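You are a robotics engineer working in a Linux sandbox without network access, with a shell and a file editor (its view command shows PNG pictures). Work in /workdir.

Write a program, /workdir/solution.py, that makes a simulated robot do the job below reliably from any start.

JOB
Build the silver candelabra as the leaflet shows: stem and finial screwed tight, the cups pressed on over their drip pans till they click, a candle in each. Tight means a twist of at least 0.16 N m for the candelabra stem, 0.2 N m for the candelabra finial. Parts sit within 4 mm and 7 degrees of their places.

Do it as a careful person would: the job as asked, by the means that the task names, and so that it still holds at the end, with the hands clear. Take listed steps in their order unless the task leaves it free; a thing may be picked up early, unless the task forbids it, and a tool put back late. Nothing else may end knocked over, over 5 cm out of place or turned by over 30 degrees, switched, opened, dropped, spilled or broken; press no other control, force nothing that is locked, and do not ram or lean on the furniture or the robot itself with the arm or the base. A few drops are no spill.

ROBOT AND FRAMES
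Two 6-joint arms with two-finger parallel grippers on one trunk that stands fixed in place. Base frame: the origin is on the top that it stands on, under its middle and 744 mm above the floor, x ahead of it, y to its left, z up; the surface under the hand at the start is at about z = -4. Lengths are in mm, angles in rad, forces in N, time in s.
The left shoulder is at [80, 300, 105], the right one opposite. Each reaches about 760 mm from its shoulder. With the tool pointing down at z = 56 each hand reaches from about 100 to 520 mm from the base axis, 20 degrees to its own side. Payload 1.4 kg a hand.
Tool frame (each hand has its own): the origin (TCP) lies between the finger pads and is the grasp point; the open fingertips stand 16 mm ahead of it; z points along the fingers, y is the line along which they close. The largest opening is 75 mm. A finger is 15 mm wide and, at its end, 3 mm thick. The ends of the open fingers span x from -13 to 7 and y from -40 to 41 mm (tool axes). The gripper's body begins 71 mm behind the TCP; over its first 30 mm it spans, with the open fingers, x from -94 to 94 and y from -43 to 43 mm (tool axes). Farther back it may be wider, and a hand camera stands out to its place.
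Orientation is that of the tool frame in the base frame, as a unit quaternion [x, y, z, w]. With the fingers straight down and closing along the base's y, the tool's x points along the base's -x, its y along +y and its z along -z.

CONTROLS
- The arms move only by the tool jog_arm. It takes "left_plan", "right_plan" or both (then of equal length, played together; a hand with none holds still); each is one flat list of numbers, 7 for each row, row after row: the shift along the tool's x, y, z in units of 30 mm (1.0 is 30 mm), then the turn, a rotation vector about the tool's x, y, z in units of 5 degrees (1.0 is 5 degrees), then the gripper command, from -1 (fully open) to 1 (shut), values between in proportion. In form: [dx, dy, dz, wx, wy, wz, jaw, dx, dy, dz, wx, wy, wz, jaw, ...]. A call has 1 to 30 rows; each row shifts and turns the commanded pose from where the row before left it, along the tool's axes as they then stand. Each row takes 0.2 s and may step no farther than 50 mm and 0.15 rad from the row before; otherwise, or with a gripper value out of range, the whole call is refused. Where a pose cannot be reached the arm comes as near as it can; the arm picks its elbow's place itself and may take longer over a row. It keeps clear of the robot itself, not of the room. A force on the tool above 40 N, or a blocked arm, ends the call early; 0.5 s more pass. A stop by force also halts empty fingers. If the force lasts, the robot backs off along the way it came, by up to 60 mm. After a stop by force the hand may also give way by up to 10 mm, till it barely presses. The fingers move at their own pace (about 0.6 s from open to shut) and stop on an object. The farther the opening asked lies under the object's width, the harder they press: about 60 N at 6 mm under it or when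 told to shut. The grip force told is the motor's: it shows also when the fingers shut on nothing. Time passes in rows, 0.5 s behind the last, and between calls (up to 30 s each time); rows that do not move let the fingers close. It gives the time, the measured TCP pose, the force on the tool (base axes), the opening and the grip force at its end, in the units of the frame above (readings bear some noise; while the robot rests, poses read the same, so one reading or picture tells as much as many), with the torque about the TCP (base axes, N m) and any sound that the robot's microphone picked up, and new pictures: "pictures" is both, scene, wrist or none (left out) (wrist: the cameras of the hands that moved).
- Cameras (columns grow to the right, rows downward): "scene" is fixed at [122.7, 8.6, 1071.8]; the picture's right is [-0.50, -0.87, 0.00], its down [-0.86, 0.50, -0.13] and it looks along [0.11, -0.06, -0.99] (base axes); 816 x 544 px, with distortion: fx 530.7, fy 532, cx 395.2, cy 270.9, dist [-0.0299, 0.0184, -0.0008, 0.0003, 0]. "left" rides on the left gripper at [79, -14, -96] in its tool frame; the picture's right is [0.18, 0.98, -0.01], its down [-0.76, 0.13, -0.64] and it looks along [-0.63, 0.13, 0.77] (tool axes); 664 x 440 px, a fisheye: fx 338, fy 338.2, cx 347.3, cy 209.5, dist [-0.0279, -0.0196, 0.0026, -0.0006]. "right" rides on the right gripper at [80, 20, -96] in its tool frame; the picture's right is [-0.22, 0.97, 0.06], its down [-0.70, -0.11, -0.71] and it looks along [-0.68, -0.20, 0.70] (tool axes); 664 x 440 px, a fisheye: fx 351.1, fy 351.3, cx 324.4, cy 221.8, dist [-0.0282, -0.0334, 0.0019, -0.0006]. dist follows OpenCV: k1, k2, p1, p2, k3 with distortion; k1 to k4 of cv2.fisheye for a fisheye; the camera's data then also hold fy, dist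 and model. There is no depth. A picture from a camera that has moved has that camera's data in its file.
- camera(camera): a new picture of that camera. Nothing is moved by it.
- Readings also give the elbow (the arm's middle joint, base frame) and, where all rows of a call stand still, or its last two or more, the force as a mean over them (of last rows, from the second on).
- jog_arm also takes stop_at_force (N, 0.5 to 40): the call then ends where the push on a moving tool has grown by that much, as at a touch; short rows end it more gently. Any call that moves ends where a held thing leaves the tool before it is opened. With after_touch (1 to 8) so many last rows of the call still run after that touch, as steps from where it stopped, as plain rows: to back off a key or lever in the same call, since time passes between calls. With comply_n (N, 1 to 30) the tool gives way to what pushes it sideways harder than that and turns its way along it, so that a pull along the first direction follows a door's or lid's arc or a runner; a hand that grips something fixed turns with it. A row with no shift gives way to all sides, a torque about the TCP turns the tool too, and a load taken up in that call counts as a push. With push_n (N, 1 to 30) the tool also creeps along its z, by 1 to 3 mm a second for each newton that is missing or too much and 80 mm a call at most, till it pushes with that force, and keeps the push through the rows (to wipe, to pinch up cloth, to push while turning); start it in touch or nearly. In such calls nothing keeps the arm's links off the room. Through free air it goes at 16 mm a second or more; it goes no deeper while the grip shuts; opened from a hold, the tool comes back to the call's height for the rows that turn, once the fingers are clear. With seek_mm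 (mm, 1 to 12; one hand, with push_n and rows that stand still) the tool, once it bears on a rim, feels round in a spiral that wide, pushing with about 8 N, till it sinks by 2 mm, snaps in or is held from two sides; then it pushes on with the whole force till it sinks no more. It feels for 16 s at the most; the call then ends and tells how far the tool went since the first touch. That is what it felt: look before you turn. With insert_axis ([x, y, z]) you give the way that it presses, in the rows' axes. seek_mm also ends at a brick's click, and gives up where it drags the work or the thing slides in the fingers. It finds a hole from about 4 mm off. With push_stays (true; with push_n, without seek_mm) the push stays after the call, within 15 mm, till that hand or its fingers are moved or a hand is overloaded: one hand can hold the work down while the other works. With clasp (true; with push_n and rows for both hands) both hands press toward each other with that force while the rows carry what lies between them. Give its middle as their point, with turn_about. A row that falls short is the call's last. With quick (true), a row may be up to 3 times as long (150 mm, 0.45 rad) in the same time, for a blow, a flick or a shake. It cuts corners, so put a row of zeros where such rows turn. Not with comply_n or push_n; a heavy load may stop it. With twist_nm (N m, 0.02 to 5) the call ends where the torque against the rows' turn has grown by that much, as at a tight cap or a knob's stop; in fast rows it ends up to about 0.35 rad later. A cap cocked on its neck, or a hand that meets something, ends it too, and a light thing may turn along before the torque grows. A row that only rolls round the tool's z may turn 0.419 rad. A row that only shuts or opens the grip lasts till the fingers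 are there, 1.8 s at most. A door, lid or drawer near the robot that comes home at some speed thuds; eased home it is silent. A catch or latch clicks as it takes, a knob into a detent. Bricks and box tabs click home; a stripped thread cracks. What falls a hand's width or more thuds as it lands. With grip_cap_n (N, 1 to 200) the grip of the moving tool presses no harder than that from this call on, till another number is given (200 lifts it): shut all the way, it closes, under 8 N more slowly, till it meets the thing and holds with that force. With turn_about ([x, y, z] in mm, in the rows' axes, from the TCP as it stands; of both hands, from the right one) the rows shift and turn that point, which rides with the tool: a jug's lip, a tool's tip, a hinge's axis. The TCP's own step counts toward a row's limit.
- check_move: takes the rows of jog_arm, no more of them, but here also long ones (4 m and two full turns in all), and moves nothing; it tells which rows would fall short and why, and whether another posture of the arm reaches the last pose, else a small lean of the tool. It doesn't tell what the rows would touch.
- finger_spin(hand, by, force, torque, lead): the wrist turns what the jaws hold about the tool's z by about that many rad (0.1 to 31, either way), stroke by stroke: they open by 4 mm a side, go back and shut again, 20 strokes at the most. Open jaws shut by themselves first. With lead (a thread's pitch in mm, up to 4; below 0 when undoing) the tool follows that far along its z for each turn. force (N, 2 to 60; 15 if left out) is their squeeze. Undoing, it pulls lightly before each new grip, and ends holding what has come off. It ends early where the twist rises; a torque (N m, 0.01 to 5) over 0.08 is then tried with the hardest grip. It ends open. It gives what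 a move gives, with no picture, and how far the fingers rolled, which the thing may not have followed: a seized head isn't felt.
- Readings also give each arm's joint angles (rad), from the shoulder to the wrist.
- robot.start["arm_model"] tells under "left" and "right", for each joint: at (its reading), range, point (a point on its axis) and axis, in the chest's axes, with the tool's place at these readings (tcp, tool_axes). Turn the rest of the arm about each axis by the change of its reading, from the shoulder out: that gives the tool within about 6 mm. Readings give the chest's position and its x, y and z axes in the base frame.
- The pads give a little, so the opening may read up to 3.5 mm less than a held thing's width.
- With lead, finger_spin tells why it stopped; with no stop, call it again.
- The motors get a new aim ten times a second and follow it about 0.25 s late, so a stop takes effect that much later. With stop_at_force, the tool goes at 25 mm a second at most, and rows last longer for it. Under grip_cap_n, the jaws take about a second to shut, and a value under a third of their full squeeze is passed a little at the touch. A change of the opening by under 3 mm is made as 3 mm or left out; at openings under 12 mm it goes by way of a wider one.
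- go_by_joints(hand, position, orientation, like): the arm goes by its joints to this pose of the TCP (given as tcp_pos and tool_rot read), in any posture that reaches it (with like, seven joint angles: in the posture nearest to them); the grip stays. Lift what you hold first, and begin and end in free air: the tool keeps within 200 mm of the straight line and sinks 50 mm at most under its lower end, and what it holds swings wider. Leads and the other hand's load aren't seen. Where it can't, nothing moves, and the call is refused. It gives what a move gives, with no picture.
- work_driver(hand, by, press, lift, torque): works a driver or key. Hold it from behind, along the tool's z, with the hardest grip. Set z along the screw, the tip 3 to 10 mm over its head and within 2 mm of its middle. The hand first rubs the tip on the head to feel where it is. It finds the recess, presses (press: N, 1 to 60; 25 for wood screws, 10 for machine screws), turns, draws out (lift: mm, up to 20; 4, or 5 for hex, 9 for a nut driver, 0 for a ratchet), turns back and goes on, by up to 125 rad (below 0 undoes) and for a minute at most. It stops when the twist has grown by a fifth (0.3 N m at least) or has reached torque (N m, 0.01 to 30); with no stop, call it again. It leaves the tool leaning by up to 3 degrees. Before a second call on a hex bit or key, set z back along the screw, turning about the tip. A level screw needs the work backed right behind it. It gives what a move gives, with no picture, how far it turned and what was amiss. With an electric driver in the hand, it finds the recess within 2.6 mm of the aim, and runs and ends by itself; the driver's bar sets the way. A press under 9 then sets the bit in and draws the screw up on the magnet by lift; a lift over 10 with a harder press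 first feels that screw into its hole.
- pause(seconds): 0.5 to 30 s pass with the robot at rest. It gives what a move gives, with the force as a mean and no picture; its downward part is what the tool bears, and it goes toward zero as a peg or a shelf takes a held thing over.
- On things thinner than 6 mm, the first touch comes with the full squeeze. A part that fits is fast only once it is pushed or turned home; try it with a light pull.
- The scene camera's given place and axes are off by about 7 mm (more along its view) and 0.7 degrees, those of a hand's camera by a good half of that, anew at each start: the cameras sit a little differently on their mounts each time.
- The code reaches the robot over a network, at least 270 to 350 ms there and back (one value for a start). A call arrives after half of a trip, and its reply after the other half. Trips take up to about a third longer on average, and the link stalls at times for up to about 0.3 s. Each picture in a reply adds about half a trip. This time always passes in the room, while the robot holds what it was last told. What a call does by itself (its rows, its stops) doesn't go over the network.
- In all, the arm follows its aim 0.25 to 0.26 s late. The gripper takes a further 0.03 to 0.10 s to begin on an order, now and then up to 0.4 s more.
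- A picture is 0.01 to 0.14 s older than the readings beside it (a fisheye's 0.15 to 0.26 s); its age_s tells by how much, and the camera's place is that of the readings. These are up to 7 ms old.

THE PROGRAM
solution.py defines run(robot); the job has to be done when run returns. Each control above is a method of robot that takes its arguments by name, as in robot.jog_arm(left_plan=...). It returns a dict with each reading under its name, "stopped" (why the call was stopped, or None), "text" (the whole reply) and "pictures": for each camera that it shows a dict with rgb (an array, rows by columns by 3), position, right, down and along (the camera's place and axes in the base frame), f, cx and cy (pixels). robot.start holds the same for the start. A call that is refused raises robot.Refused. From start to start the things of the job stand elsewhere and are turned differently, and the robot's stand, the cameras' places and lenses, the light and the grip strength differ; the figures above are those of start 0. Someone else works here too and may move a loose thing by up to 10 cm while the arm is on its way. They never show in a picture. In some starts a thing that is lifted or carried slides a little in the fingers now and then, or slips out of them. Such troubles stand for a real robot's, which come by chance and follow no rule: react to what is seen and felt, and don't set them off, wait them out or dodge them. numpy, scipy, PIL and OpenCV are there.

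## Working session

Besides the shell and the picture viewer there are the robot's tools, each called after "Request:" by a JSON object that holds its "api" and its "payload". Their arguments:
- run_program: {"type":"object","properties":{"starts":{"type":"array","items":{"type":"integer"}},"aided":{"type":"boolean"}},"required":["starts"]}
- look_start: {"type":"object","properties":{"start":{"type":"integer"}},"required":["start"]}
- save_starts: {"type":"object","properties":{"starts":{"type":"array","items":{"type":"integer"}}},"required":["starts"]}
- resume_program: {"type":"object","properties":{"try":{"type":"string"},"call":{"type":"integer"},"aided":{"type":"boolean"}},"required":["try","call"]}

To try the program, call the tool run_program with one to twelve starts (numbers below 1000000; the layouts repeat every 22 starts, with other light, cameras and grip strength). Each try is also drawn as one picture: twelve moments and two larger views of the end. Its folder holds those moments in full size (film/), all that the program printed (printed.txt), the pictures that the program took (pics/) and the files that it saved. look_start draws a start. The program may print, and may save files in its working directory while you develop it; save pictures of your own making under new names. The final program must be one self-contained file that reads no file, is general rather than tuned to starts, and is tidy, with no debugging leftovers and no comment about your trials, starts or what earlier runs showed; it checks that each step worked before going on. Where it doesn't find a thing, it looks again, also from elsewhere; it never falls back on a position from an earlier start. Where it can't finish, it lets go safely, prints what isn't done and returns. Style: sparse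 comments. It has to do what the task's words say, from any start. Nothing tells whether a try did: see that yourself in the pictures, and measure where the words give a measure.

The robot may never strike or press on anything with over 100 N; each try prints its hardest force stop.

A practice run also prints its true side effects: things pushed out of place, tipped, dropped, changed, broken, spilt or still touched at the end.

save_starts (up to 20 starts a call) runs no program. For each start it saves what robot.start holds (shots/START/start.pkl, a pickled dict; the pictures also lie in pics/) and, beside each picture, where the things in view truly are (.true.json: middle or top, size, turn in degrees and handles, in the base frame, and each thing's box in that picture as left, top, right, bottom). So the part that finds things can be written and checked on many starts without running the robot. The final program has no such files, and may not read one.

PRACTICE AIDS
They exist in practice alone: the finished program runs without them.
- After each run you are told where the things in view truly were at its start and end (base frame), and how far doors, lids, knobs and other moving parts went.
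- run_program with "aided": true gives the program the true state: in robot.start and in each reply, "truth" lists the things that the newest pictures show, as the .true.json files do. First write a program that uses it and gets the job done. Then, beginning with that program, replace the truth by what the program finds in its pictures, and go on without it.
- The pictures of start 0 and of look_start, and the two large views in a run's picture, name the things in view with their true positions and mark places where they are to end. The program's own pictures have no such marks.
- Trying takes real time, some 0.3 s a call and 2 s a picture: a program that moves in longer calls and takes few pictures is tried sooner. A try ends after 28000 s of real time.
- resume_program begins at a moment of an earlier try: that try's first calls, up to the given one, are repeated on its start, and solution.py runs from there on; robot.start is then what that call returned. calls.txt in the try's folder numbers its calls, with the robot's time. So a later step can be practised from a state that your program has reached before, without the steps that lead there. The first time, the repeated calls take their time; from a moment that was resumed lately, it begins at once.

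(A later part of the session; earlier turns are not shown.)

```bash
cd /workdir && wc -l src/*.py dev/*.py | tail -60
```

```text
    40 dev/e4.py
    14 dev/e5.py
     6 dev/e6.py
     8 dev/e7.py
     7 dev/e8.py
    21 dev/e9.py
     7 dev/ed.py
    15 dev/en.py
    14 dev/grid.py
    92 dev/h.py
     9 dev/hd.py
   126 dev/hook.py
    35 dev/kin.py
    21 dev/kk.py
    18 dev/lag.py
    38 dev/lib.py
    63 dev/mock.py
    10 dev/mont.py
    11 dev/mv.py
    13 dev/ol.py
    17 dev/p0.py
    23 dev/ring.py
     7 dev/sc.py
     8 dev/sd.py
    39 dev/sfm.py
    28 dev/shapefit.py
    15 dev/sk.py
    10 dev/st.py
    33 dev/sv.py
    26 dev/sv2.py
     6 dev/t1.py
    10 dev/t10.py
    16 dev/t11.py
    13 dev/t12.py
    25 dev/t13.py
    20 dev/t14.py
    14 dev/t15.py
     4 dev/t1s.py
    13 dev/t2.py
    14 dev/t3.py
    11 dev/t4.py
    14 dev/t5.py
    26 dev/t6.py
    12 dev/t7.py
    16 dev/t8.py
    15 dev/t9.py
    16 dev/top.py
     9 dev/tr.py
    15 dev/wl.py
   103 dev/x0.py
     7 dev/x1.py
    10 dev/x2.py
    18 dev/x3.py
    15 dev/x4.py
    11 dev/xd.py
    12 dev/xe.py
     1 dev/xr.py
    20 dev/xs.py
    12 dev/yw.py
  4160 total
```

```bash
cd /workdir && cat src/80_joining.py
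```

```text
# ---------------------------------------------------------------- putting parts together

# For each kind: where it sits on its host, how deep it goes in, how far above its place
# it comes to rest by itself, the height of its lower end, and whether that end is a peg.
JOINTS = {"stem": ((0, 0, 34), 13.5, 5.5, 0, False),
          "hub": ((0, 0, 85), 18.7, 0, 0, False),
          "finial": ((0, 0, 22), 12.5, 7.5, 0, False),
          "arm": ((SOCKET_RADIUS, 0, 22), 19.8, 0, -19.8, True),
          "pan": ((ARM_SPAN, 0, 23.5), 16.2, 0, 0, False),
          "cup": ((ARM_SPAN, 0, 25.8), 13.9, 2, 0, False),
          "candle": ((0, 0, 20), 18, 0, 0, True)}
HOVER, PITCH, DROOP, HARDEST_PRESS = 22.0, 1.25, 2.2 * DEG, 32
TIGHT = {"stem": 0.16, "finial": 0.2}


class Seat:
    def __init__(self, kind, host, turn=0.0):
        place, self.depth, self.proud, end, self.peg = JOINTS[kind]
        self.kind, self.host, self.tip = kind, host, end * UP
        self.offset = frame(about(2, turn)) @ frame(p=place)
        self.catch = 9 if kind == "pan" else min(3.5, (self.depth - self.proud) / 2)

    @property
    def pose(self):
        return self.host.pose @ self.offset

    @property
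    def mouth(self):
        return apply(self.pose, self.tip + self.depth * UP)

    @property
    def lift(self):
        """Where the part waits before it goes in; the arms keep away from the finial."""
        return self.pose[:3, :3] @ [8 * (self.kind == "arm"), 0, self.depth + HOVER + 12 * (self.kind == "hub")]

    def ghost(self):
        part = Part(self.kind, self.pose)
        part.seat, part.placed = self, True
        return part

    def miss(self, pose):
        """Where the part's lower end is, seen from where it belongs."""
        return apply(inv(self.pose) @ pose, self.tip) - self.tip

    def settled(self, pose):
        """The nearest pose that a part in this seat can have."""
        own = inv(self.pose) @ pose
        if self.kind == "arm":
            return self.pose @ frame(about(2, heading(apply(own, (ARM_SPAN, 0, 15)))) @ about(1, DROOP))
        return self.pose @ frame(about(2, heading(own[:, 0])), np.clip(own[2, 3], 0, self.proud) * UP)


class Fitter(Hands):
    turned_back = 0.0

    def awkwardness(self, arm, seat, tools):
        """The cost of tool poses whose camera does not see the joint well, or that cannot press a cup home."""
        shape, tools = tools.shape[:-2], tools.reshape(-1, 4, 4)
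        eyes, others = apply(tools, arm.mount[:3, 3]) + seat.depth * UP, [p for p in self.built() if p.top > seat.mouth[2] + 8]
        line = seat.mouth + (eyes - seat.mouth)[:, None] * np.linspace(0.08, 0.8, 12)[:, None]
        gap = self.room.distance(line, 10, [p for p in others if p is not seat.host]).min(1)
        cost = np.clip((6 - gap) / 3, 0, 3) + 3 * np.maximum(-unit(eyes - seat.mouth)[:, 2] - 0.1, 0)
        for k, q in enumerate(arm.inverse(tools)) if seat.kind == "cup" else ():
            if play(q) > 0:
                aim = arm.aim_for(q, np.zeros(6), -HARDEST_PRESS * UP)
                unfit = not np.abs(arm.inverse(arm.forward(aim)) - aim).max() < 1e-3
                cost[k] += min(crowding(elbow_room(arm, aim[None], 27)[0]), 5) + 5 * unfit + 20 * max(-play(aim), 0) + 3 * norm((aim - q)[4:])
        return cost.reshape(shape)

    def anchor(self, views, seat, doubt=1.0, others=()):
        """Corrects where the views' hands are thought to be by where they see the seat. Returns the views that see it."""
        built = self.built()
        near = [p for p in built if p is seat.host or p.shape.distance(apply(inv(p.pose), [seat.mouth]))[0] < 20]
        groups = [[p, *self.resting_on(p)] for p in built if p.kind == "arm"]

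        def match(views, group, free, centre, start=np.eye(4)):
            hiding = [*others, *(p.body for p in built if p not in group)]
            return fit(views, [p.body for p in group], start, free, hiding, centre, thin=1 + len(group) // 4)

        def align(view, group, shift, point, yaw=0.0):
            free = np.c_[freedom([shift, shift, shift / 2], 0.3, between(UP, unit(point - view.eye))), freedom(0, [0, 0, yaw])]
            change, score = match([view], group, free, point)
            if score > 0.12:
                view.pose = shifted(view.pose, point - apply(change, point))
                view.arm.correct(point - apply(change, point))
            return score

        def swivel(group, starts):
            middle, free = group[0].pose[:3, 3], freedom(0.8, [0.4, 0.4, 2.5])
            tries = [match(views, group, free, middle, turned(np.eye(4), about(2, start * DEG), middle)) for start in starts]
            score, turn = max((score / (1 + abs(start) / 60), heading(change[:, 0])) for start, (change, score) in zip(starts, tries))
            return turned(np.eye(4), about(2, turn * (abs(turn) > DEG and score > 0.14)), middle)

        for view in views:
            align(view, built, 3 * doubt, np.r_[built[0].pose[:2, 3], seat.mouth[2]], 2.5 * bool(groups))
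        if groups:
            self.shift_all(swivel(built, [0]))
        for group in groups:
            if seat.host in group:
                change = swivel(group, [0, -6, 6])
                for part in group:
                    part.pose = change @ part.pose
        return [view for view in views if align(view, near, 1.5, seat.mouth) > 0.14]

    def shift_all(self, change):
        self.turned_back += heading(change[:, 0])
        for part in self.built():
            part.pose = change @ part.pose

    def refit(self, views, free):
        """Finds the whole candelabra again after it may have shifted."""
        built = self.built()
        change, score = fit(views, [p.body for p in built], np.eye(4), free, centre=built[0].pose[:3, 3])
        self.shift_all(change)
        return score

    def watch(self, arm, seat):
        """Brings the other hand's camera to where it sees the joint from the side."""
        helper, focus = arm.other, seat.mouth
        tool = seat.pose @ frame(p=seat.depth * UP) @ inv(arm.hold)
        own = unit(apply(tool, arm.mount[:3, 3]) - focus)
        seated = seat.pose @ inv(arm.hold)
        arm.next_postures = [q for q in arm.inverse(np.array([seated, seated @ BACK])) if play(q) > -0.5]

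        def rate(eyes):
            way = unit(eyes - focus)
            return norm(eyes - focus) / 150 + 4 * (way @ own) ** 4 + 4 * (way[:, 2] - 0.5) ** 2

        Q, eyes, cost = (a[:60] for a in self.room.viewpoints(helper, focus, rate))
        if not len(Q):
            return None
        points = np.vstack([apply(tool @ arm.hold, arm.part.shape.sparse), apply(seat.host.pose, seat.host.shape.sparse)])
        weights = np.exp(-norm(points - focus) / 20)
        bodies = [*hand_bodies(tool, arm.opening), (Balls(*arm_balls(arm, arm.joints())), np.eye(4)),
                  *(p.body for p in self.built() if p is not seat.host)]
        hidden = [np.average(concealed(points, eye, bodies + hand_bodies(helper.forward(q), helper.opening), 3),
                             weights=weights) for q, eye in zip(Q, eyes)]
        for k in np.argsort(cost + 8 * np.array(hidden))[:3]:
            with contextlib.suppress(Failed):
                self.move(helper, Q[k])
                return helper

    def gauge(self, arm, helper, seat, doubt=1.0):
        """Measures the held part against its seat."""
        views = [self.look(a) for a in (arm, helper) if a]
        seeing = self.anchor(views, seat, doubt, [(arm.part.shape, arm.pose() @ arm.hold)])
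        if not seeing:
            raise Lost(seat.host, seat.host.centre)
        self.find_hold(arm, views if views[-1] in seeing else views[:1], doubt)

    def engage(self, arm, helper, seat, tried):
        """Lands the part tilted a little short of the mouth and slides it till its edge catches."""
        def tool(aside, height, leaning):
            where = seat.tip + aside + (seat.depth + height) * UP
            lean = rotation(np.cross(UP, way) * (7 if seat.peg else -7) * DEG * leaning)
            return seat.pose @ frame(lean, where) @ frame(p=-seat.tip) @ inv(arm.hold)

        def tip():
            return apply(arm.hold, seat.tip)

        def here():
            return seat.miss(arm.pose() @ arm.hold) - seat.depth * UP

        def go(path, push):
            arm.follow(arm.towards(path, tip()), push, tip(), rest=1)

        ways = []
        for turn in (-45, 45, 0, -90, 90) if seat.kind == "arm" else range(0, 360, 45):
            way = about(2, turn * DEG)[:, 0]
            Q = arm.inverse(np.array([tool(-3 * way, 4, 1), tool(4 * way, -5, 1)]))
            cost = strain(Q).max()
            if cost < 99:
                cost += crowding(self.room.clearance(arm, Q, arm.opening, self.built()).min() - 0.5)
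            ways.append((cost + sum((way @ old + 0.2) ** 2 for old in tried) + len(ways) / 100, way))
        way = min(ways, key=first)[1]
        tried.append(way)

        short, push = -(2.2 + 0.3 * len(tried)), 1.3 + 0.5 * len(tried)
        for height in (24, 3.5) if seat.kind == "hub" and len(tried) == 1 else (3.5,):
            start = tool(short * way * (seat.kind != "hub"), height, 1)
            path = arm.line(start, 5, point=tip())
            arm.follow(path)
            arm.learn(path[-1])
            arm.trim(start, tip(), (2, 2, 2, 3, 3, 3), 2)
        self.gauge(arm, helper, seat, 0.6)
        arm.trim(tool(short * way, 3, 1), tip())
        self.report(arm, seat, "start")
        for depth in (2, 4, 6):
            go([tool(short * way, h, 1) for h in np.linspace(here()[2], -depth, 5)[1:]], [0, 0, 0.5, 1.2])
            if here()[2] < 0.7:
                break
        self.report(arm, seat, "landed")
        level = min(1 - depth, here()[2])
        for steps in (np.linspace(short, 1.5, 5), (2.5, 3.5), (4.5, 5.5), (6.5, 7.5)):
            if here()[2] < -max(seat.catch, 3.5) or here() @ way > 1 + len(tried) / 2:
                break
            go([tool(s * way, level, 1) for s in steps], push)
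            self.report(arm, seat, "slid")
        aside, height = here() * [1, 1, 0], here()[2]
        aside *= min(1, 3 / norm(aside))
        go([tool(aside + 2 * (1 - t) * way, height - 1 - 3 * t, 1 - t) for t in np.linspace(0, 1, 7)[1:]], push + 0.2)
        self.report(arm, seat, "upright")
        return here()[2] < -min(2.8, seat.catch) and norm(here()[:2]) < 9

    def rock(self, arm, seat, place, step, angle, push):
        """Pushes the part from that place on by a step, while it circles about its lower end."""
        t, tip = np.linspace(0, 1, 13 if angle else 5)[1:, None], apply(arm.hold, seat.tip)
        circle = np.c_[np.cos(3 * np.pi * t), np.sin(3 * np.pi * t), 0 * t] * np.minimum(1, 7.5 * t * (1 - t))
        poses = frame(rotation(circle * angle * DEG), seat.tip + place - step * t * UP) @ frame(p=-seat.tip)
        arm.follow(arm.towards(seat.pose @ poses @ inv(arm.hold), tip), np.interp(t[:, 0], [0, 0.5], np.resize(push, 2)), tip, 1)

    def sink(self, arm, seat, push):
        """Pushes the engaged part down, rocking it where it sticks. Returns how high it stays."""
        rocking, miss = 0, seat.miss(arm.pose() @ arm.hold)
        for _ in range(12):
            before = miss[2]
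            self.rock(arm, seat, miss, np.clip(before - seat.proud + 1, 1, 3 if rocking else 7), 2 * rocking, push + rocking)
            self.report(arm, seat, f"sink {rocking}")
            miss = seat.miss(arm.pose() @ arm.hold)
            rocking = 0 if miss[2] < before - 1.2 else rocking + 1
            if miss[2] < -4 or norm(miss[:2]) > 7 or rocking > 2 * (miss[2] > seat.proud + 1.5 and seat.kind != "pan"):
                break
        return miss[2]

    def clicked(self):
        """Tells if there has been a click since the last asking."""
        sounds = "".join(arm.sounds for arm in self.arms)
        for arm in self.arms:
            arm.sounds = ""
        return "snap" in sounds or "click" in sounds

    def send_home(self, arm, helper, seat):
        """Pushes the engaged part down and tells if it is in."""
        for push in (3, 5):
            felt = self.sink(arm, seat, push)
            self.gauge(arm, helper, seat)
            self.report(arm, seat, "seen")
            miss, askew = seat.miss(arm.part.pose), tilt(inv(seat.pose) @ arm.part.pose)
            leeway, height = 5.5 if seat.peg else 11, (felt + 2 * miss[2]) / 3
            if askew > 15 * DEG or norm(miss[:2]) > leeway or miss[2] < -leeway or height > seat.depth - seat.catch:
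                return False
            if height < seat.proud + 2.5:
                break
        return height < (seat.depth + seat.proud) / 2

    def insert(self, arm, seat, expected):
        """Brings the held part to its seat, puts it in and lets go."""
        part, tried = arm.part, []

        def check_hold(cost):
            if cost > min(expected + 4 + 3 * part.moves, 25):
                raise Failed(f"the {part.kind} sits badly in the fingers")

        arm.correct(-arm.correction)
        check_hold(self.turn_for(arm, seat.pose, seat.lift, functools.partial(self.awkwardness, arm, seat)))
        self.reach(arm, shifted(seat.pose, seat.lift) @ inv(arm.hold))
        helper = self.watch(arm, seat)
        self.clicked()
        self.gauge(arm, helper, seat)
        for _ in range(6):
            check_hold(hold_costs(self.room, arm, part, seat.pose, seat.lift, holds=inv(arm.hold)[None, None]).min() - 2)
            if self.engage(arm, helper, seat, tried) and self.send_home(arm, helper, seat):
                break
            arm.follow(arm.line(shifted(arm.pose(), (seat.depth + 6 - seat.miss(arm.pose() @ arm.hold)[2]) * UP), 4), rest=0)
        else:
            raise Failed(f"the {part.kind} does not go in")
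        if part.kind == "cup":
            part.fast, helper = self.clicked() or self.press(arm, seat), None
        self.let_go(arm)
        self.check_seat(part, seat, [self.look(a) for a in (arm, helper) if a])

    def check_seat(self, part, seat, views):
        """Sees how the part has come to sit."""
        part.placed, part.pose = False, seat.pose @ frame(p=(not part.fast) * seat.proud * UP)
        views = self.anchor(views, seat, 1, [part.body]) or views
        part.pose, score = fit(views, *part.body, freedom([0.7, 0.7, 3], [2.5, 2.5, 3]), self.neighbours(part), seat.tip)
        if score < 0.7 * PLAIN[part.kind]:
            raise Lost(part, part.centre)
        miss, askew = seat.miss(part.pose), tilt(inv(seat.pose) @ part.pose)
        if not part.fast and (norm(miss[:2]) > 3 or miss[2] > seat.proud + 3 or askew > (6 + seat.proud) * DEG):
            raise Failed(f"the {part.kind} does not sit right")
        part.placed, part.seat, part.pose = True, seat, seat.settled(part.pose)

    def grip_for_turning(self, part):
        """The arm, the grasp and the widest range of headings through which it can turn the part."""
        grasps, options = GRASPS[part.kind], []
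        for arm, k in itertools.product(self.arms, range(grasps.proper.sum())):
            turns = heading(part.centre - arm.base) - np.arange(-180, 180, 5) * DEG
            tools = frame(about(2, turns), part.seat.pose[:3, 3] + 3 * UP) @ grasps.poses[k, 0]
            Q = arm.inverse(tools)
            good = strain(Q) < 0.6
            if good.any():
                good[good] = self.room.clearance(arm, Q[good], grasps.width[k] + 14) > 1
            for run, in ndimage.find_objects(ndimage.label(good)[0]):
                span = np.arange(run.start, run.stop)[max(0, (run.stop - run.start - 36) // 2):][:36]
                if len(span) > 5 and strain(arm.inverse(tools[span[len(span) // 2]] @ BACK)) < 3:
                    options.append((len(span) - 4 * grasps.cost[k], arm, k, turns[span[:-1]]))
        if not options:
            raise Stuck(f"no hand can turn the {part.kind}")
        return max(options, key=first)[1:]

    def approach(self, arm, tool, seat):
        """Brings the empty hand to a pose near the seat, and finds the seat from there."""
        self.park(arm.other)
        self.reach(arm, tool)
        if not self.anchor([self.look(arm)], seat):
            raise Lost(seat.host, seat.host.centre)

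    def screw(self, part):
        """Turns the part stroke by stroke till it is snug, then slowly till the twist is enough."""
        arm, k, turns = self.grip_for_turning(part)
        grasps, seat, half = GRASPS[part.kind], part.seat, len(turns) // 2
        height, now, snug, twists = np.clip(seat.miss(part.pose)[2], 0, 8), turns[half], False, []

        def tool(turn):
            return frame(about(2, turn), seat.pose[:3, 3] + height * UP) @ grasps.poses[k, 0]

        def swing(start, end, push=0.0, rest=0, **options):
            arm.follow(arm.rows_through(arm.inverse(tool(np.linspace(start, end, 14)))), push, rest=rest, **options)

        arm.jaw = grasps.width[k] + 14
        self.approach(arm, tool(now) @ BACK, seat)
        arm.follow(arm.line(tool(now), 10), rest=0)
        for _ in range(int(10 * 2 * np.pi / np.ptp(turns)) + 5):
            stroke = turns[max(0, half - 4):half + 5] if snug else turns
            swing(now, stroke[0])
            arm.settle()
            arm.grip(0, 200)
            if abs(arm.opening - grasps.width[k]) > 4:
                self.let_go(arm, grasps.width[k] + 20)
                raise Lost(part, part.centre)
            if snug:
                felt = [0]
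                for start, end in zip(stroke, stroke[1:]):
                    if np.mean(felt[-2:]) < 0.42:
                        swing(start, end, rest=1)
                        felt.append(arm.torque[2])
                twists.append(np.max(np.add(felt[1:], felt[:-1])) / 2)
                snug = twists[-1] > 0.15
                self.report(arm, seat, f"felt {felt}")
            else:
                try:
                    swing(turns[0], turns[-1], 1.5, twist_nm=min(0.22 + 0.04 * len(twists), 0.34))
                    snug = arm.torque[2] > 0.25
                except Failed:
                    snug = "torque" in (arm.reply["stopped"] or "")
            now = turns[np.argmin(norm(arm.inverse(tool(turns)) - arm.joints()))]
            self.report(arm, seat, f"stroke {(stroke[0] - now) / DEG:.0f}")
            height = max(0, height - (stroke[0] - now) / (2 * np.pi) * PITCH) * (not snug)
            arm.grip(grasps.width[k] + 14)
            if not arm.aim_known:
                arm.settle()
            part.fast = bool(twists) and twists[-1] > max(TIGHT[part.kind] + 0.06, 0.44 - 0.06 * len(twists))
            if part.fast:
                break
        swing(now, turns[half])
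        arm.follow(arm.line(tool(turns[half]) @ BACK, 10))
        part.pose, view = seat.pose, self.look(arm)
        self.refit([view], freedom([3, 3, 0], [0, 0, 10 * (part.kind == "finial")]))
        self.check_seat(part, seat, [view])
        part.fast &= seat.miss(part.pose)[2] < 2
        if not part.fast:
            raise Failed(f"the {part.kind} is not tight")
        part.pose, self.turned_back = seat.pose, 0.0

    def press(self, arm, seat):
        """Pushes the held cup down ever harder. Tells if it clicked."""
        self.park(arm.other)
        place, force, done = seat.miss(arm.pose() @ arm.hold), 4, False
        arm.part.presses += 1
        try:
            while not done and force < HARDEST_PRESS and arm.opening > arm.width - 3:
                self.rock(arm, seat, place + force * np.array([0.08, 0, -0.17]), 1, 2 * (force > 10), (force, force + 4))
                force, done = force + 4, self.clicked()
                self.report(arm, seat, f"press {force}")
            self.rock(arm, seat, place, 0, 0, (force, force / 2))
            self.rock(arm, seat, place, 0, 0, (force / 2, 1))
        except Lost:
            raise
        except Failed:
            arm.settle()
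        return done or self.clicked()

    def press_again(self, cup):
        grasps, seat, options = GRASPS["cup"], cup.seat, []
        for arm in self.arms:
            cost = hold_costs(self.room, arm, cup, cup.pose, 0 * UP, grasps.proper)
            cost += self.awkwardness(arm, seat, cup.pose @ grasps.poses[grasps.proper]) + cup.presses * self.room.rng.random(cost.shape)
            options.append((cost.min(), arm, np.unravel_index(cost.argmin(), cost.shape)))
        cost, arm, grasp = min(options, key=first)
        if cost == np.inf:
            raise Stuck("no hand can press the cup")
        self.take_hold(arm, cup, grasp)
        cup.fast = self.press(arm, seat)
        self.let_go(arm)
        self.check_seat(cup, seat, [self.look(arm)])
```

```bash
cd /workdir && cat src/70_hands.py
```

```text
# ---------------------------------------------------------------- looking round

LOOKOUTS = ((-0.1, 1.75, 1.44, 2.1, -1.88), (0.12, 1.27, 1.35, 1.05, 1.95),
            (-0.3, 1.66, 1.43, 1.44, 0.15), (0.1, 1.35, 1.43, 1.25, -0.7))
SWEEP = {"left": np.linspace(1.2, -0.8, 12), "right": np.linspace(1.2, -1.5, 16)}


class Eyes:
    def __init__(self, robot):
        self.arms = [Arm(name, robot) for name in SIDE]
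        self.arms[0].other, self.arms[1].other = self.arms[::-1]
        self.room, self.ground, self.doubt = Room(self.arms), None, None

    def look(self, arm):
        arm.send([], 1, pictures="wrist")
        view = View(arm.reply["pictures"][arm.name])
        view.arm, view.pose = arm, arm.pose() @ arm.mount
        view.joints, view.openings = [arm.joints(), arm.other.joints()], [arm.opening, arm.other.opening]
        view.clutter = robot_in(view)
        return view

    def move(self, arm, q):
        arm.correct(-arm.correction)
        for tried in range(3):
            if not arm.aim_known:
                arm.settle()
            try:
                path = arm.rows_through(self.room.route(arm, q, tried))
                arm.bias *= np.exp(-2 * norm(q - arm.joints()))
                arm.follow(path, rest=0)
                arm.settle()
                return arm.learn(q)
            except Lost:
                raise
            except Failed:
                if tried == 2:
                    raise

    def reach(self, arm, tool):
        arm.correct(-arm.correction)
        self.move(arm, arm.inverse(tool))

    def park(self, arm):
        arm.next_postures = arm.other.next_postures = []
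        if np.abs(arm.joints() - PARKED).max() > 0.1:
            self.move(arm, PARKED)
        if arm.part is None and arm.jaw != 14:
            arm.grip(14, 200)

    def sweep(self):
        views = []
        for arm in self.arms:
            self.park(arm)
        for arm in self.arms:
            for k, turn in enumerate(SWEEP[arm.name]):
                q = np.r_[turn, LOOKOUTS[k % 4]]
                if self.room.clearance(arm, q[None], arm.opening, now=True)[0] > 1.5:
                    with contextlib.suppress(Failed):
                        self.move(arm, q)
                        views.append(self.look(arm))
            self.park(arm)
        return views

    def peek(self, point, count=2, near=200, steep=0.9):
        """Views of a point from near by, from above and from different sides."""
        views = []

        def rate(eyes):
            way = unit(eyes - point)
            alike = sum(np.maximum(0.6 - norm(way - unit(v.eye - point)), 0) for v in views)
            line = point + (eyes - point)[:, None] * np.linspace(0.12, 0.7, 12)[:, None]
            blocked = (self.room.distance(line, 20, self.room.parts + self.room.fixtures) < 10).any(1)
            return norm(eyes - point) / 150 + 4 * np.maximum(np.abs(steep - way[:, 2]) - 0.1, 0) + 4 * alike + 2 * blocked

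        for _ in range(count):
            options = []
            for arm in self.arms:
                if norm(point - arm.base) < 950:
                    Q, _, cost = self.room.viewpoints(arm, point, rate, near, near + 260, now=False)
                    options += [(c, arm, q) for c, q in zip(cost[:1], Q)]
            if options:
                _, arm, q = min(options, key=first)
                with contextlib.suppress(Failed):
                    self.park(arm.other)
                    self.move(arm, q)
                    views.append(self.ground.register(self.look(arm)))
        return views

    def built(self):
        return [p for p in self.room.parts if p.placed]

    def resting_on(self, host):
        direct = [p for p in self.built() if p.seat and p.seat.host is host]
        return direct + [p for part in direct for p in self.resting_on(part)]

    def missing(self):
        return {kind: count - sum(p.kind == kind for p in self.room.parts) for kind, count in NEEDED.items()}

    def explore(self):
        room, views = self.room, self.sweep()
        self.ground = ground = Ground(self.arms, views, calibrate(self.arms, views))
        spots = table_grid(STEP, 0)[..., :2]
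        from_arms, from_trays = (np.min([norm(spots - p[:2]) for p in points], 0) for points in (
            [a.base for a in self.arms], [np.array([300, -150]), *(p.centre for p in ground.trays)]))
        self.doubt = np.float32(0.4 * grown(ground.covered([], 190), -10) + 0.3 * footprint(ground.mats, -20) + ~grown(ground.top, 20)
                                + np.maximum(from_arms - 620, 0) / 600 + np.maximum(from_trays - 380, 0) / 400)
        room.fixtures, chart = ground.fixtures, Chart(ground, views)
        room.parts, unsure = chart.search(NEEDED, room.fixtures, self.doubt)
        room.set_map(ground.table, ground.heights(room.parts + unsure))
        self.seek(chart, [p.centre for p in unsure if self.missing()[p.kind]], self.doubt, 14)
        room.set_map(ground.table, ground.heights(room.parts))

    def seek(self, chart, hints, doubt, patience):
        """Has a closer look at the likeliest spots till nothing is missing."""
        room, spots = self.room, table_grid(STEP, 0)[..., :2]
        seen, chart.bodies = np.zeros(doubt.shape, bool), [p.body for p in room.parts if p.top > room.table + 60]
        for _ in range(patience):
            if not any(self.missing().values()):
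                break
            hints = [h for h in hints if not seen[map_cell(h)] and all(norm(h - p.centre) > 20 for p in room.parts)]
            promise = chart.glints(room.parts + room.fixtures, doubt) + 0.35 * np.exp(-blur(chart.sums[1, ..., 3], 8) / 0.3)
            spot = hints.pop(0)[:2] if hints else spots.reshape(-1, 2)[np.argmax(promise - 2 * seen)]
            for view in self.peek(np.r_[spot, room.table + 15]):
                chart.add(view)
            away = norm(spots - spot)
            seen |= away < 60
            room.parts += chart.search(self.missing(), room.parts + room.fixtures, np.minimum(doubt, 0.1) + (away > 130), 14)[0]

    def examine(self, part):
        """Has a closer look at a loose part."""
        chart, part.examined = Chart(self.ground, []), True
        chart.views = self.peek(part.centre, 3)
        if chart.views and chart.merit(part, [p for p in self.room.parts + self.room.fixtures if p is not part]) < 0.95:
            raise Lost(part, part.centre)

    def find_again(self, where):
        """Looks for what is missing: round that point, then all over the table."""
        room, chart = self.room, Chart(self.ground, [], [p.body for p in self.room.parts if p.placed])
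        for view in self.peek(np.r_[where[:2], room.table + 15], 3, 270):
            chart.add(view)
        doubt = self.doubt + np.maximum(norm(table_grid(STEP, 0)[..., :2] - where[:2]) - 130, 0) / 500
        for patience in (2, 12):
            found, unsure = chart.search(self.missing(), room.parts + room.fixtures, doubt, 40)
            room.parts += found
            self.seek(chart, [p.centre for p in unsure if self.missing()[p.kind]], doubt, patience)
            if patience == 12 or not any(self.missing().values()):
                return
            doubt = self.doubt
            for view in self.sweep():
                chart.add(self.ground.register(view))


# ---------------------------------------------------------------- handling parts

SLIPS = np.array([(0, 15, 0), (0, 32, 0), (0, 52, 0), (18, 0, 0), (0, 0, 18), (13, 0, 13), (13, 0, -13)])


class Hands(Eyes):
    def neighbours(self, *parts):
        return [p.body for p in self.room.parts + self.room.fixtures if p not in parts and gaps(parts[0], p).min() < 120]

    def take_hold(self, arm, part, grasp):
        grasps = GRASPS[part.kind]
        self.park(arm.other)
        arm.jaw = grasps.opening[grasp[0]]
        self.reach(arm, part.pose @ grasps.poses[grasp] @ BACK)
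        view = self.look(arm)
        pose, score = fit([view], *part.body, freedom([3.5, 3.5, 1.2], [1.5, 1.5, 4]), self.neighbours(part))
        if score < 0.8 * PLAIN[part.kind]:
            raise Lost(part, part.centre)
        arm.correct(part.centre - apply(pose, part.shape.centre))
        part.pose = shifted(pose, arm.correction)
        # A lying arm is safe in the fingers only if they go down till they touch the table.
        deeper = 2.5 * (part.kind == "arm" and 0.6 < tilt(part.pose) < 2.5)
        tool = part.pose @ grasps.poses[grasp] @ frame(p=deeper * UP)
        arm.follow(arm.line(tool @ frame(p=-22 * UP), 8) + arm.line(tool, 6, tool @ frame(p=-22 * UP)), rest=1)
        arm.trim(tool, (0, 0, 10), (2, 2, 1.5, 3, 3, 3), 2)
        arm.grip(0, grasps.force, rest=3)
        if not 0.85 * grasps.width[grasp[0]] - 2 < arm.opening < grasps.width[grasp[0]] + 5:
            self.let_go(arm, grasps.opening[grasp[0]])
            raise Lost(part, part.centre)
        arm.part, arm.hold, arm.width = part, inv(arm.pose()) @ part.pose, arm.opening
        arm.hold[1, 3] -= apply(arm.hold, grasps.poses[grasp][:3, 3])[1]

    def pick(self, arm, part, grasp):
        self.take_hold(arm, part, grasp)
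        part.placed, part.seat, tool = False, None, arm.pose()
        lifted = shifted(tool, lift_for(part) * UP)
        arm.follow(arm.line(lifted, 7) + (arm.line(tool @ BACK, 12, lifted) if lift_for(part) < 20 else []))
        self.find_hold(arm, [self.look(arm)], 2)

    def find_hold(self, arm, views, doubt=1.0):
        """Sees how the part sits between the fingers; if it may have slid, tries more widely."""
        part, tool = arm.part, arm.pose()

        def attempt(hold, doubt, handicap):
            free = doubt * freedom([1.2, 0.6, 1.2], np.array([1.2, 2, 1.2]), tool[:3, :3])
            if len(views) > 1:
                free = np.c_[free, np.r_[2.5 * unit(tool[:3, 3] - views[0].eye), 0, 0, 0]]
            pose, score = fit(views, part.shape, tool @ hold, free, [p.body for p in self.built()], apply(inv(hold), 8 * UP))
            return score / (handicap + (norm(difference(tool @ arm.hold, pose)[3:]) / 1.3) ** 2), inv(tool) @ pose

        score, hold = attempt(arm.hold, min(doubt, 0.7) if part.kind == "pan" else doubt, 1)
        turns = SLIPS if part.kind == "arm" else SLIPS[:3]
        for size in (DEG, DEG / 2) if score < 0.32 else ():
            score, hold = max((score, hold), *(attempt(turned(hold, rotation(size * turn), 8 * UP), 3, 1.1)
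                                               for turn in [0 * UP, *turns, *-turns]), key=first)
        if score > 0.6 * PLAIN[part.kind]:
            arm.hold = hold
        part.pose = tool @ arm.hold

    def let_go(self, arm, opening=None):
        opening = opening or arm.opening + (10 if arm.opening < 12 else 16)
        arm.part = None
        arm.relax()
        arm.grip(opening)
        arm.follow(arm.line(arm.pose() @ BACK, 9))

    def turn_for(self, arm, pose, lift=30 * UP, extra=lambda tools: 0, roughly=False):
        """Picks, of the part's equal turns, the one in which the arm best brings it to that pose."""
        count = GRASPS[arm.part.kind].poses.shape[1]
        holds = frame(about(2, np.arange(count) * 2 * np.pi / count)) @ inv(arm.hold)
        cost = hold_costs(self.room, arm, arm.part, pose, lift, holds=holds[None], roughly=roughly)[0] + extra(pose @ holds)
        arm.hold = inv(holds[cost.argmin()])
        return cost.min()

    def put_down(self, arm, pose):
        part = arm.part
        self.reach(arm, shifted(pose, 30 * UP) @ inv(arm.hold))
        self.find_hold(arm, [self.look(arm)])
        tool = pose @ inv(arm.hold)
        arm.follow(arm.line(shifted(tool, 7 * UP), 6))
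        arm.trim(shifted(tool, 7 * UP), tolerance=(6, 6, 3, 2, 2, 2), tries=2)
        path = arm.line(shifted(arm.pose(), (tool[2, 3] - 2 - arm.pose()[2, 3]) * UP), 2.5)
        arm.follow(path, np.linspace(0, 1 + part.weight, len(path)))
        part.pose = shifted(pose, (arm.pose() - tool)[:3, 3] * [1, 1, 0])
        self.let_go(arm)
        pose, score = fit([self.look(arm)], *part.body, freedom([5, 5, 1], [2, 2, 8]), self.neighbours(part))
        part.pose = shifted(pose, (self.room.table - apply(pose, part.shape.sparse)[:, 2].min()) * UP)
        part.moves += 1
        if score < PLAIN[part.kind]:
            raise Lost(part, part.centre)
```

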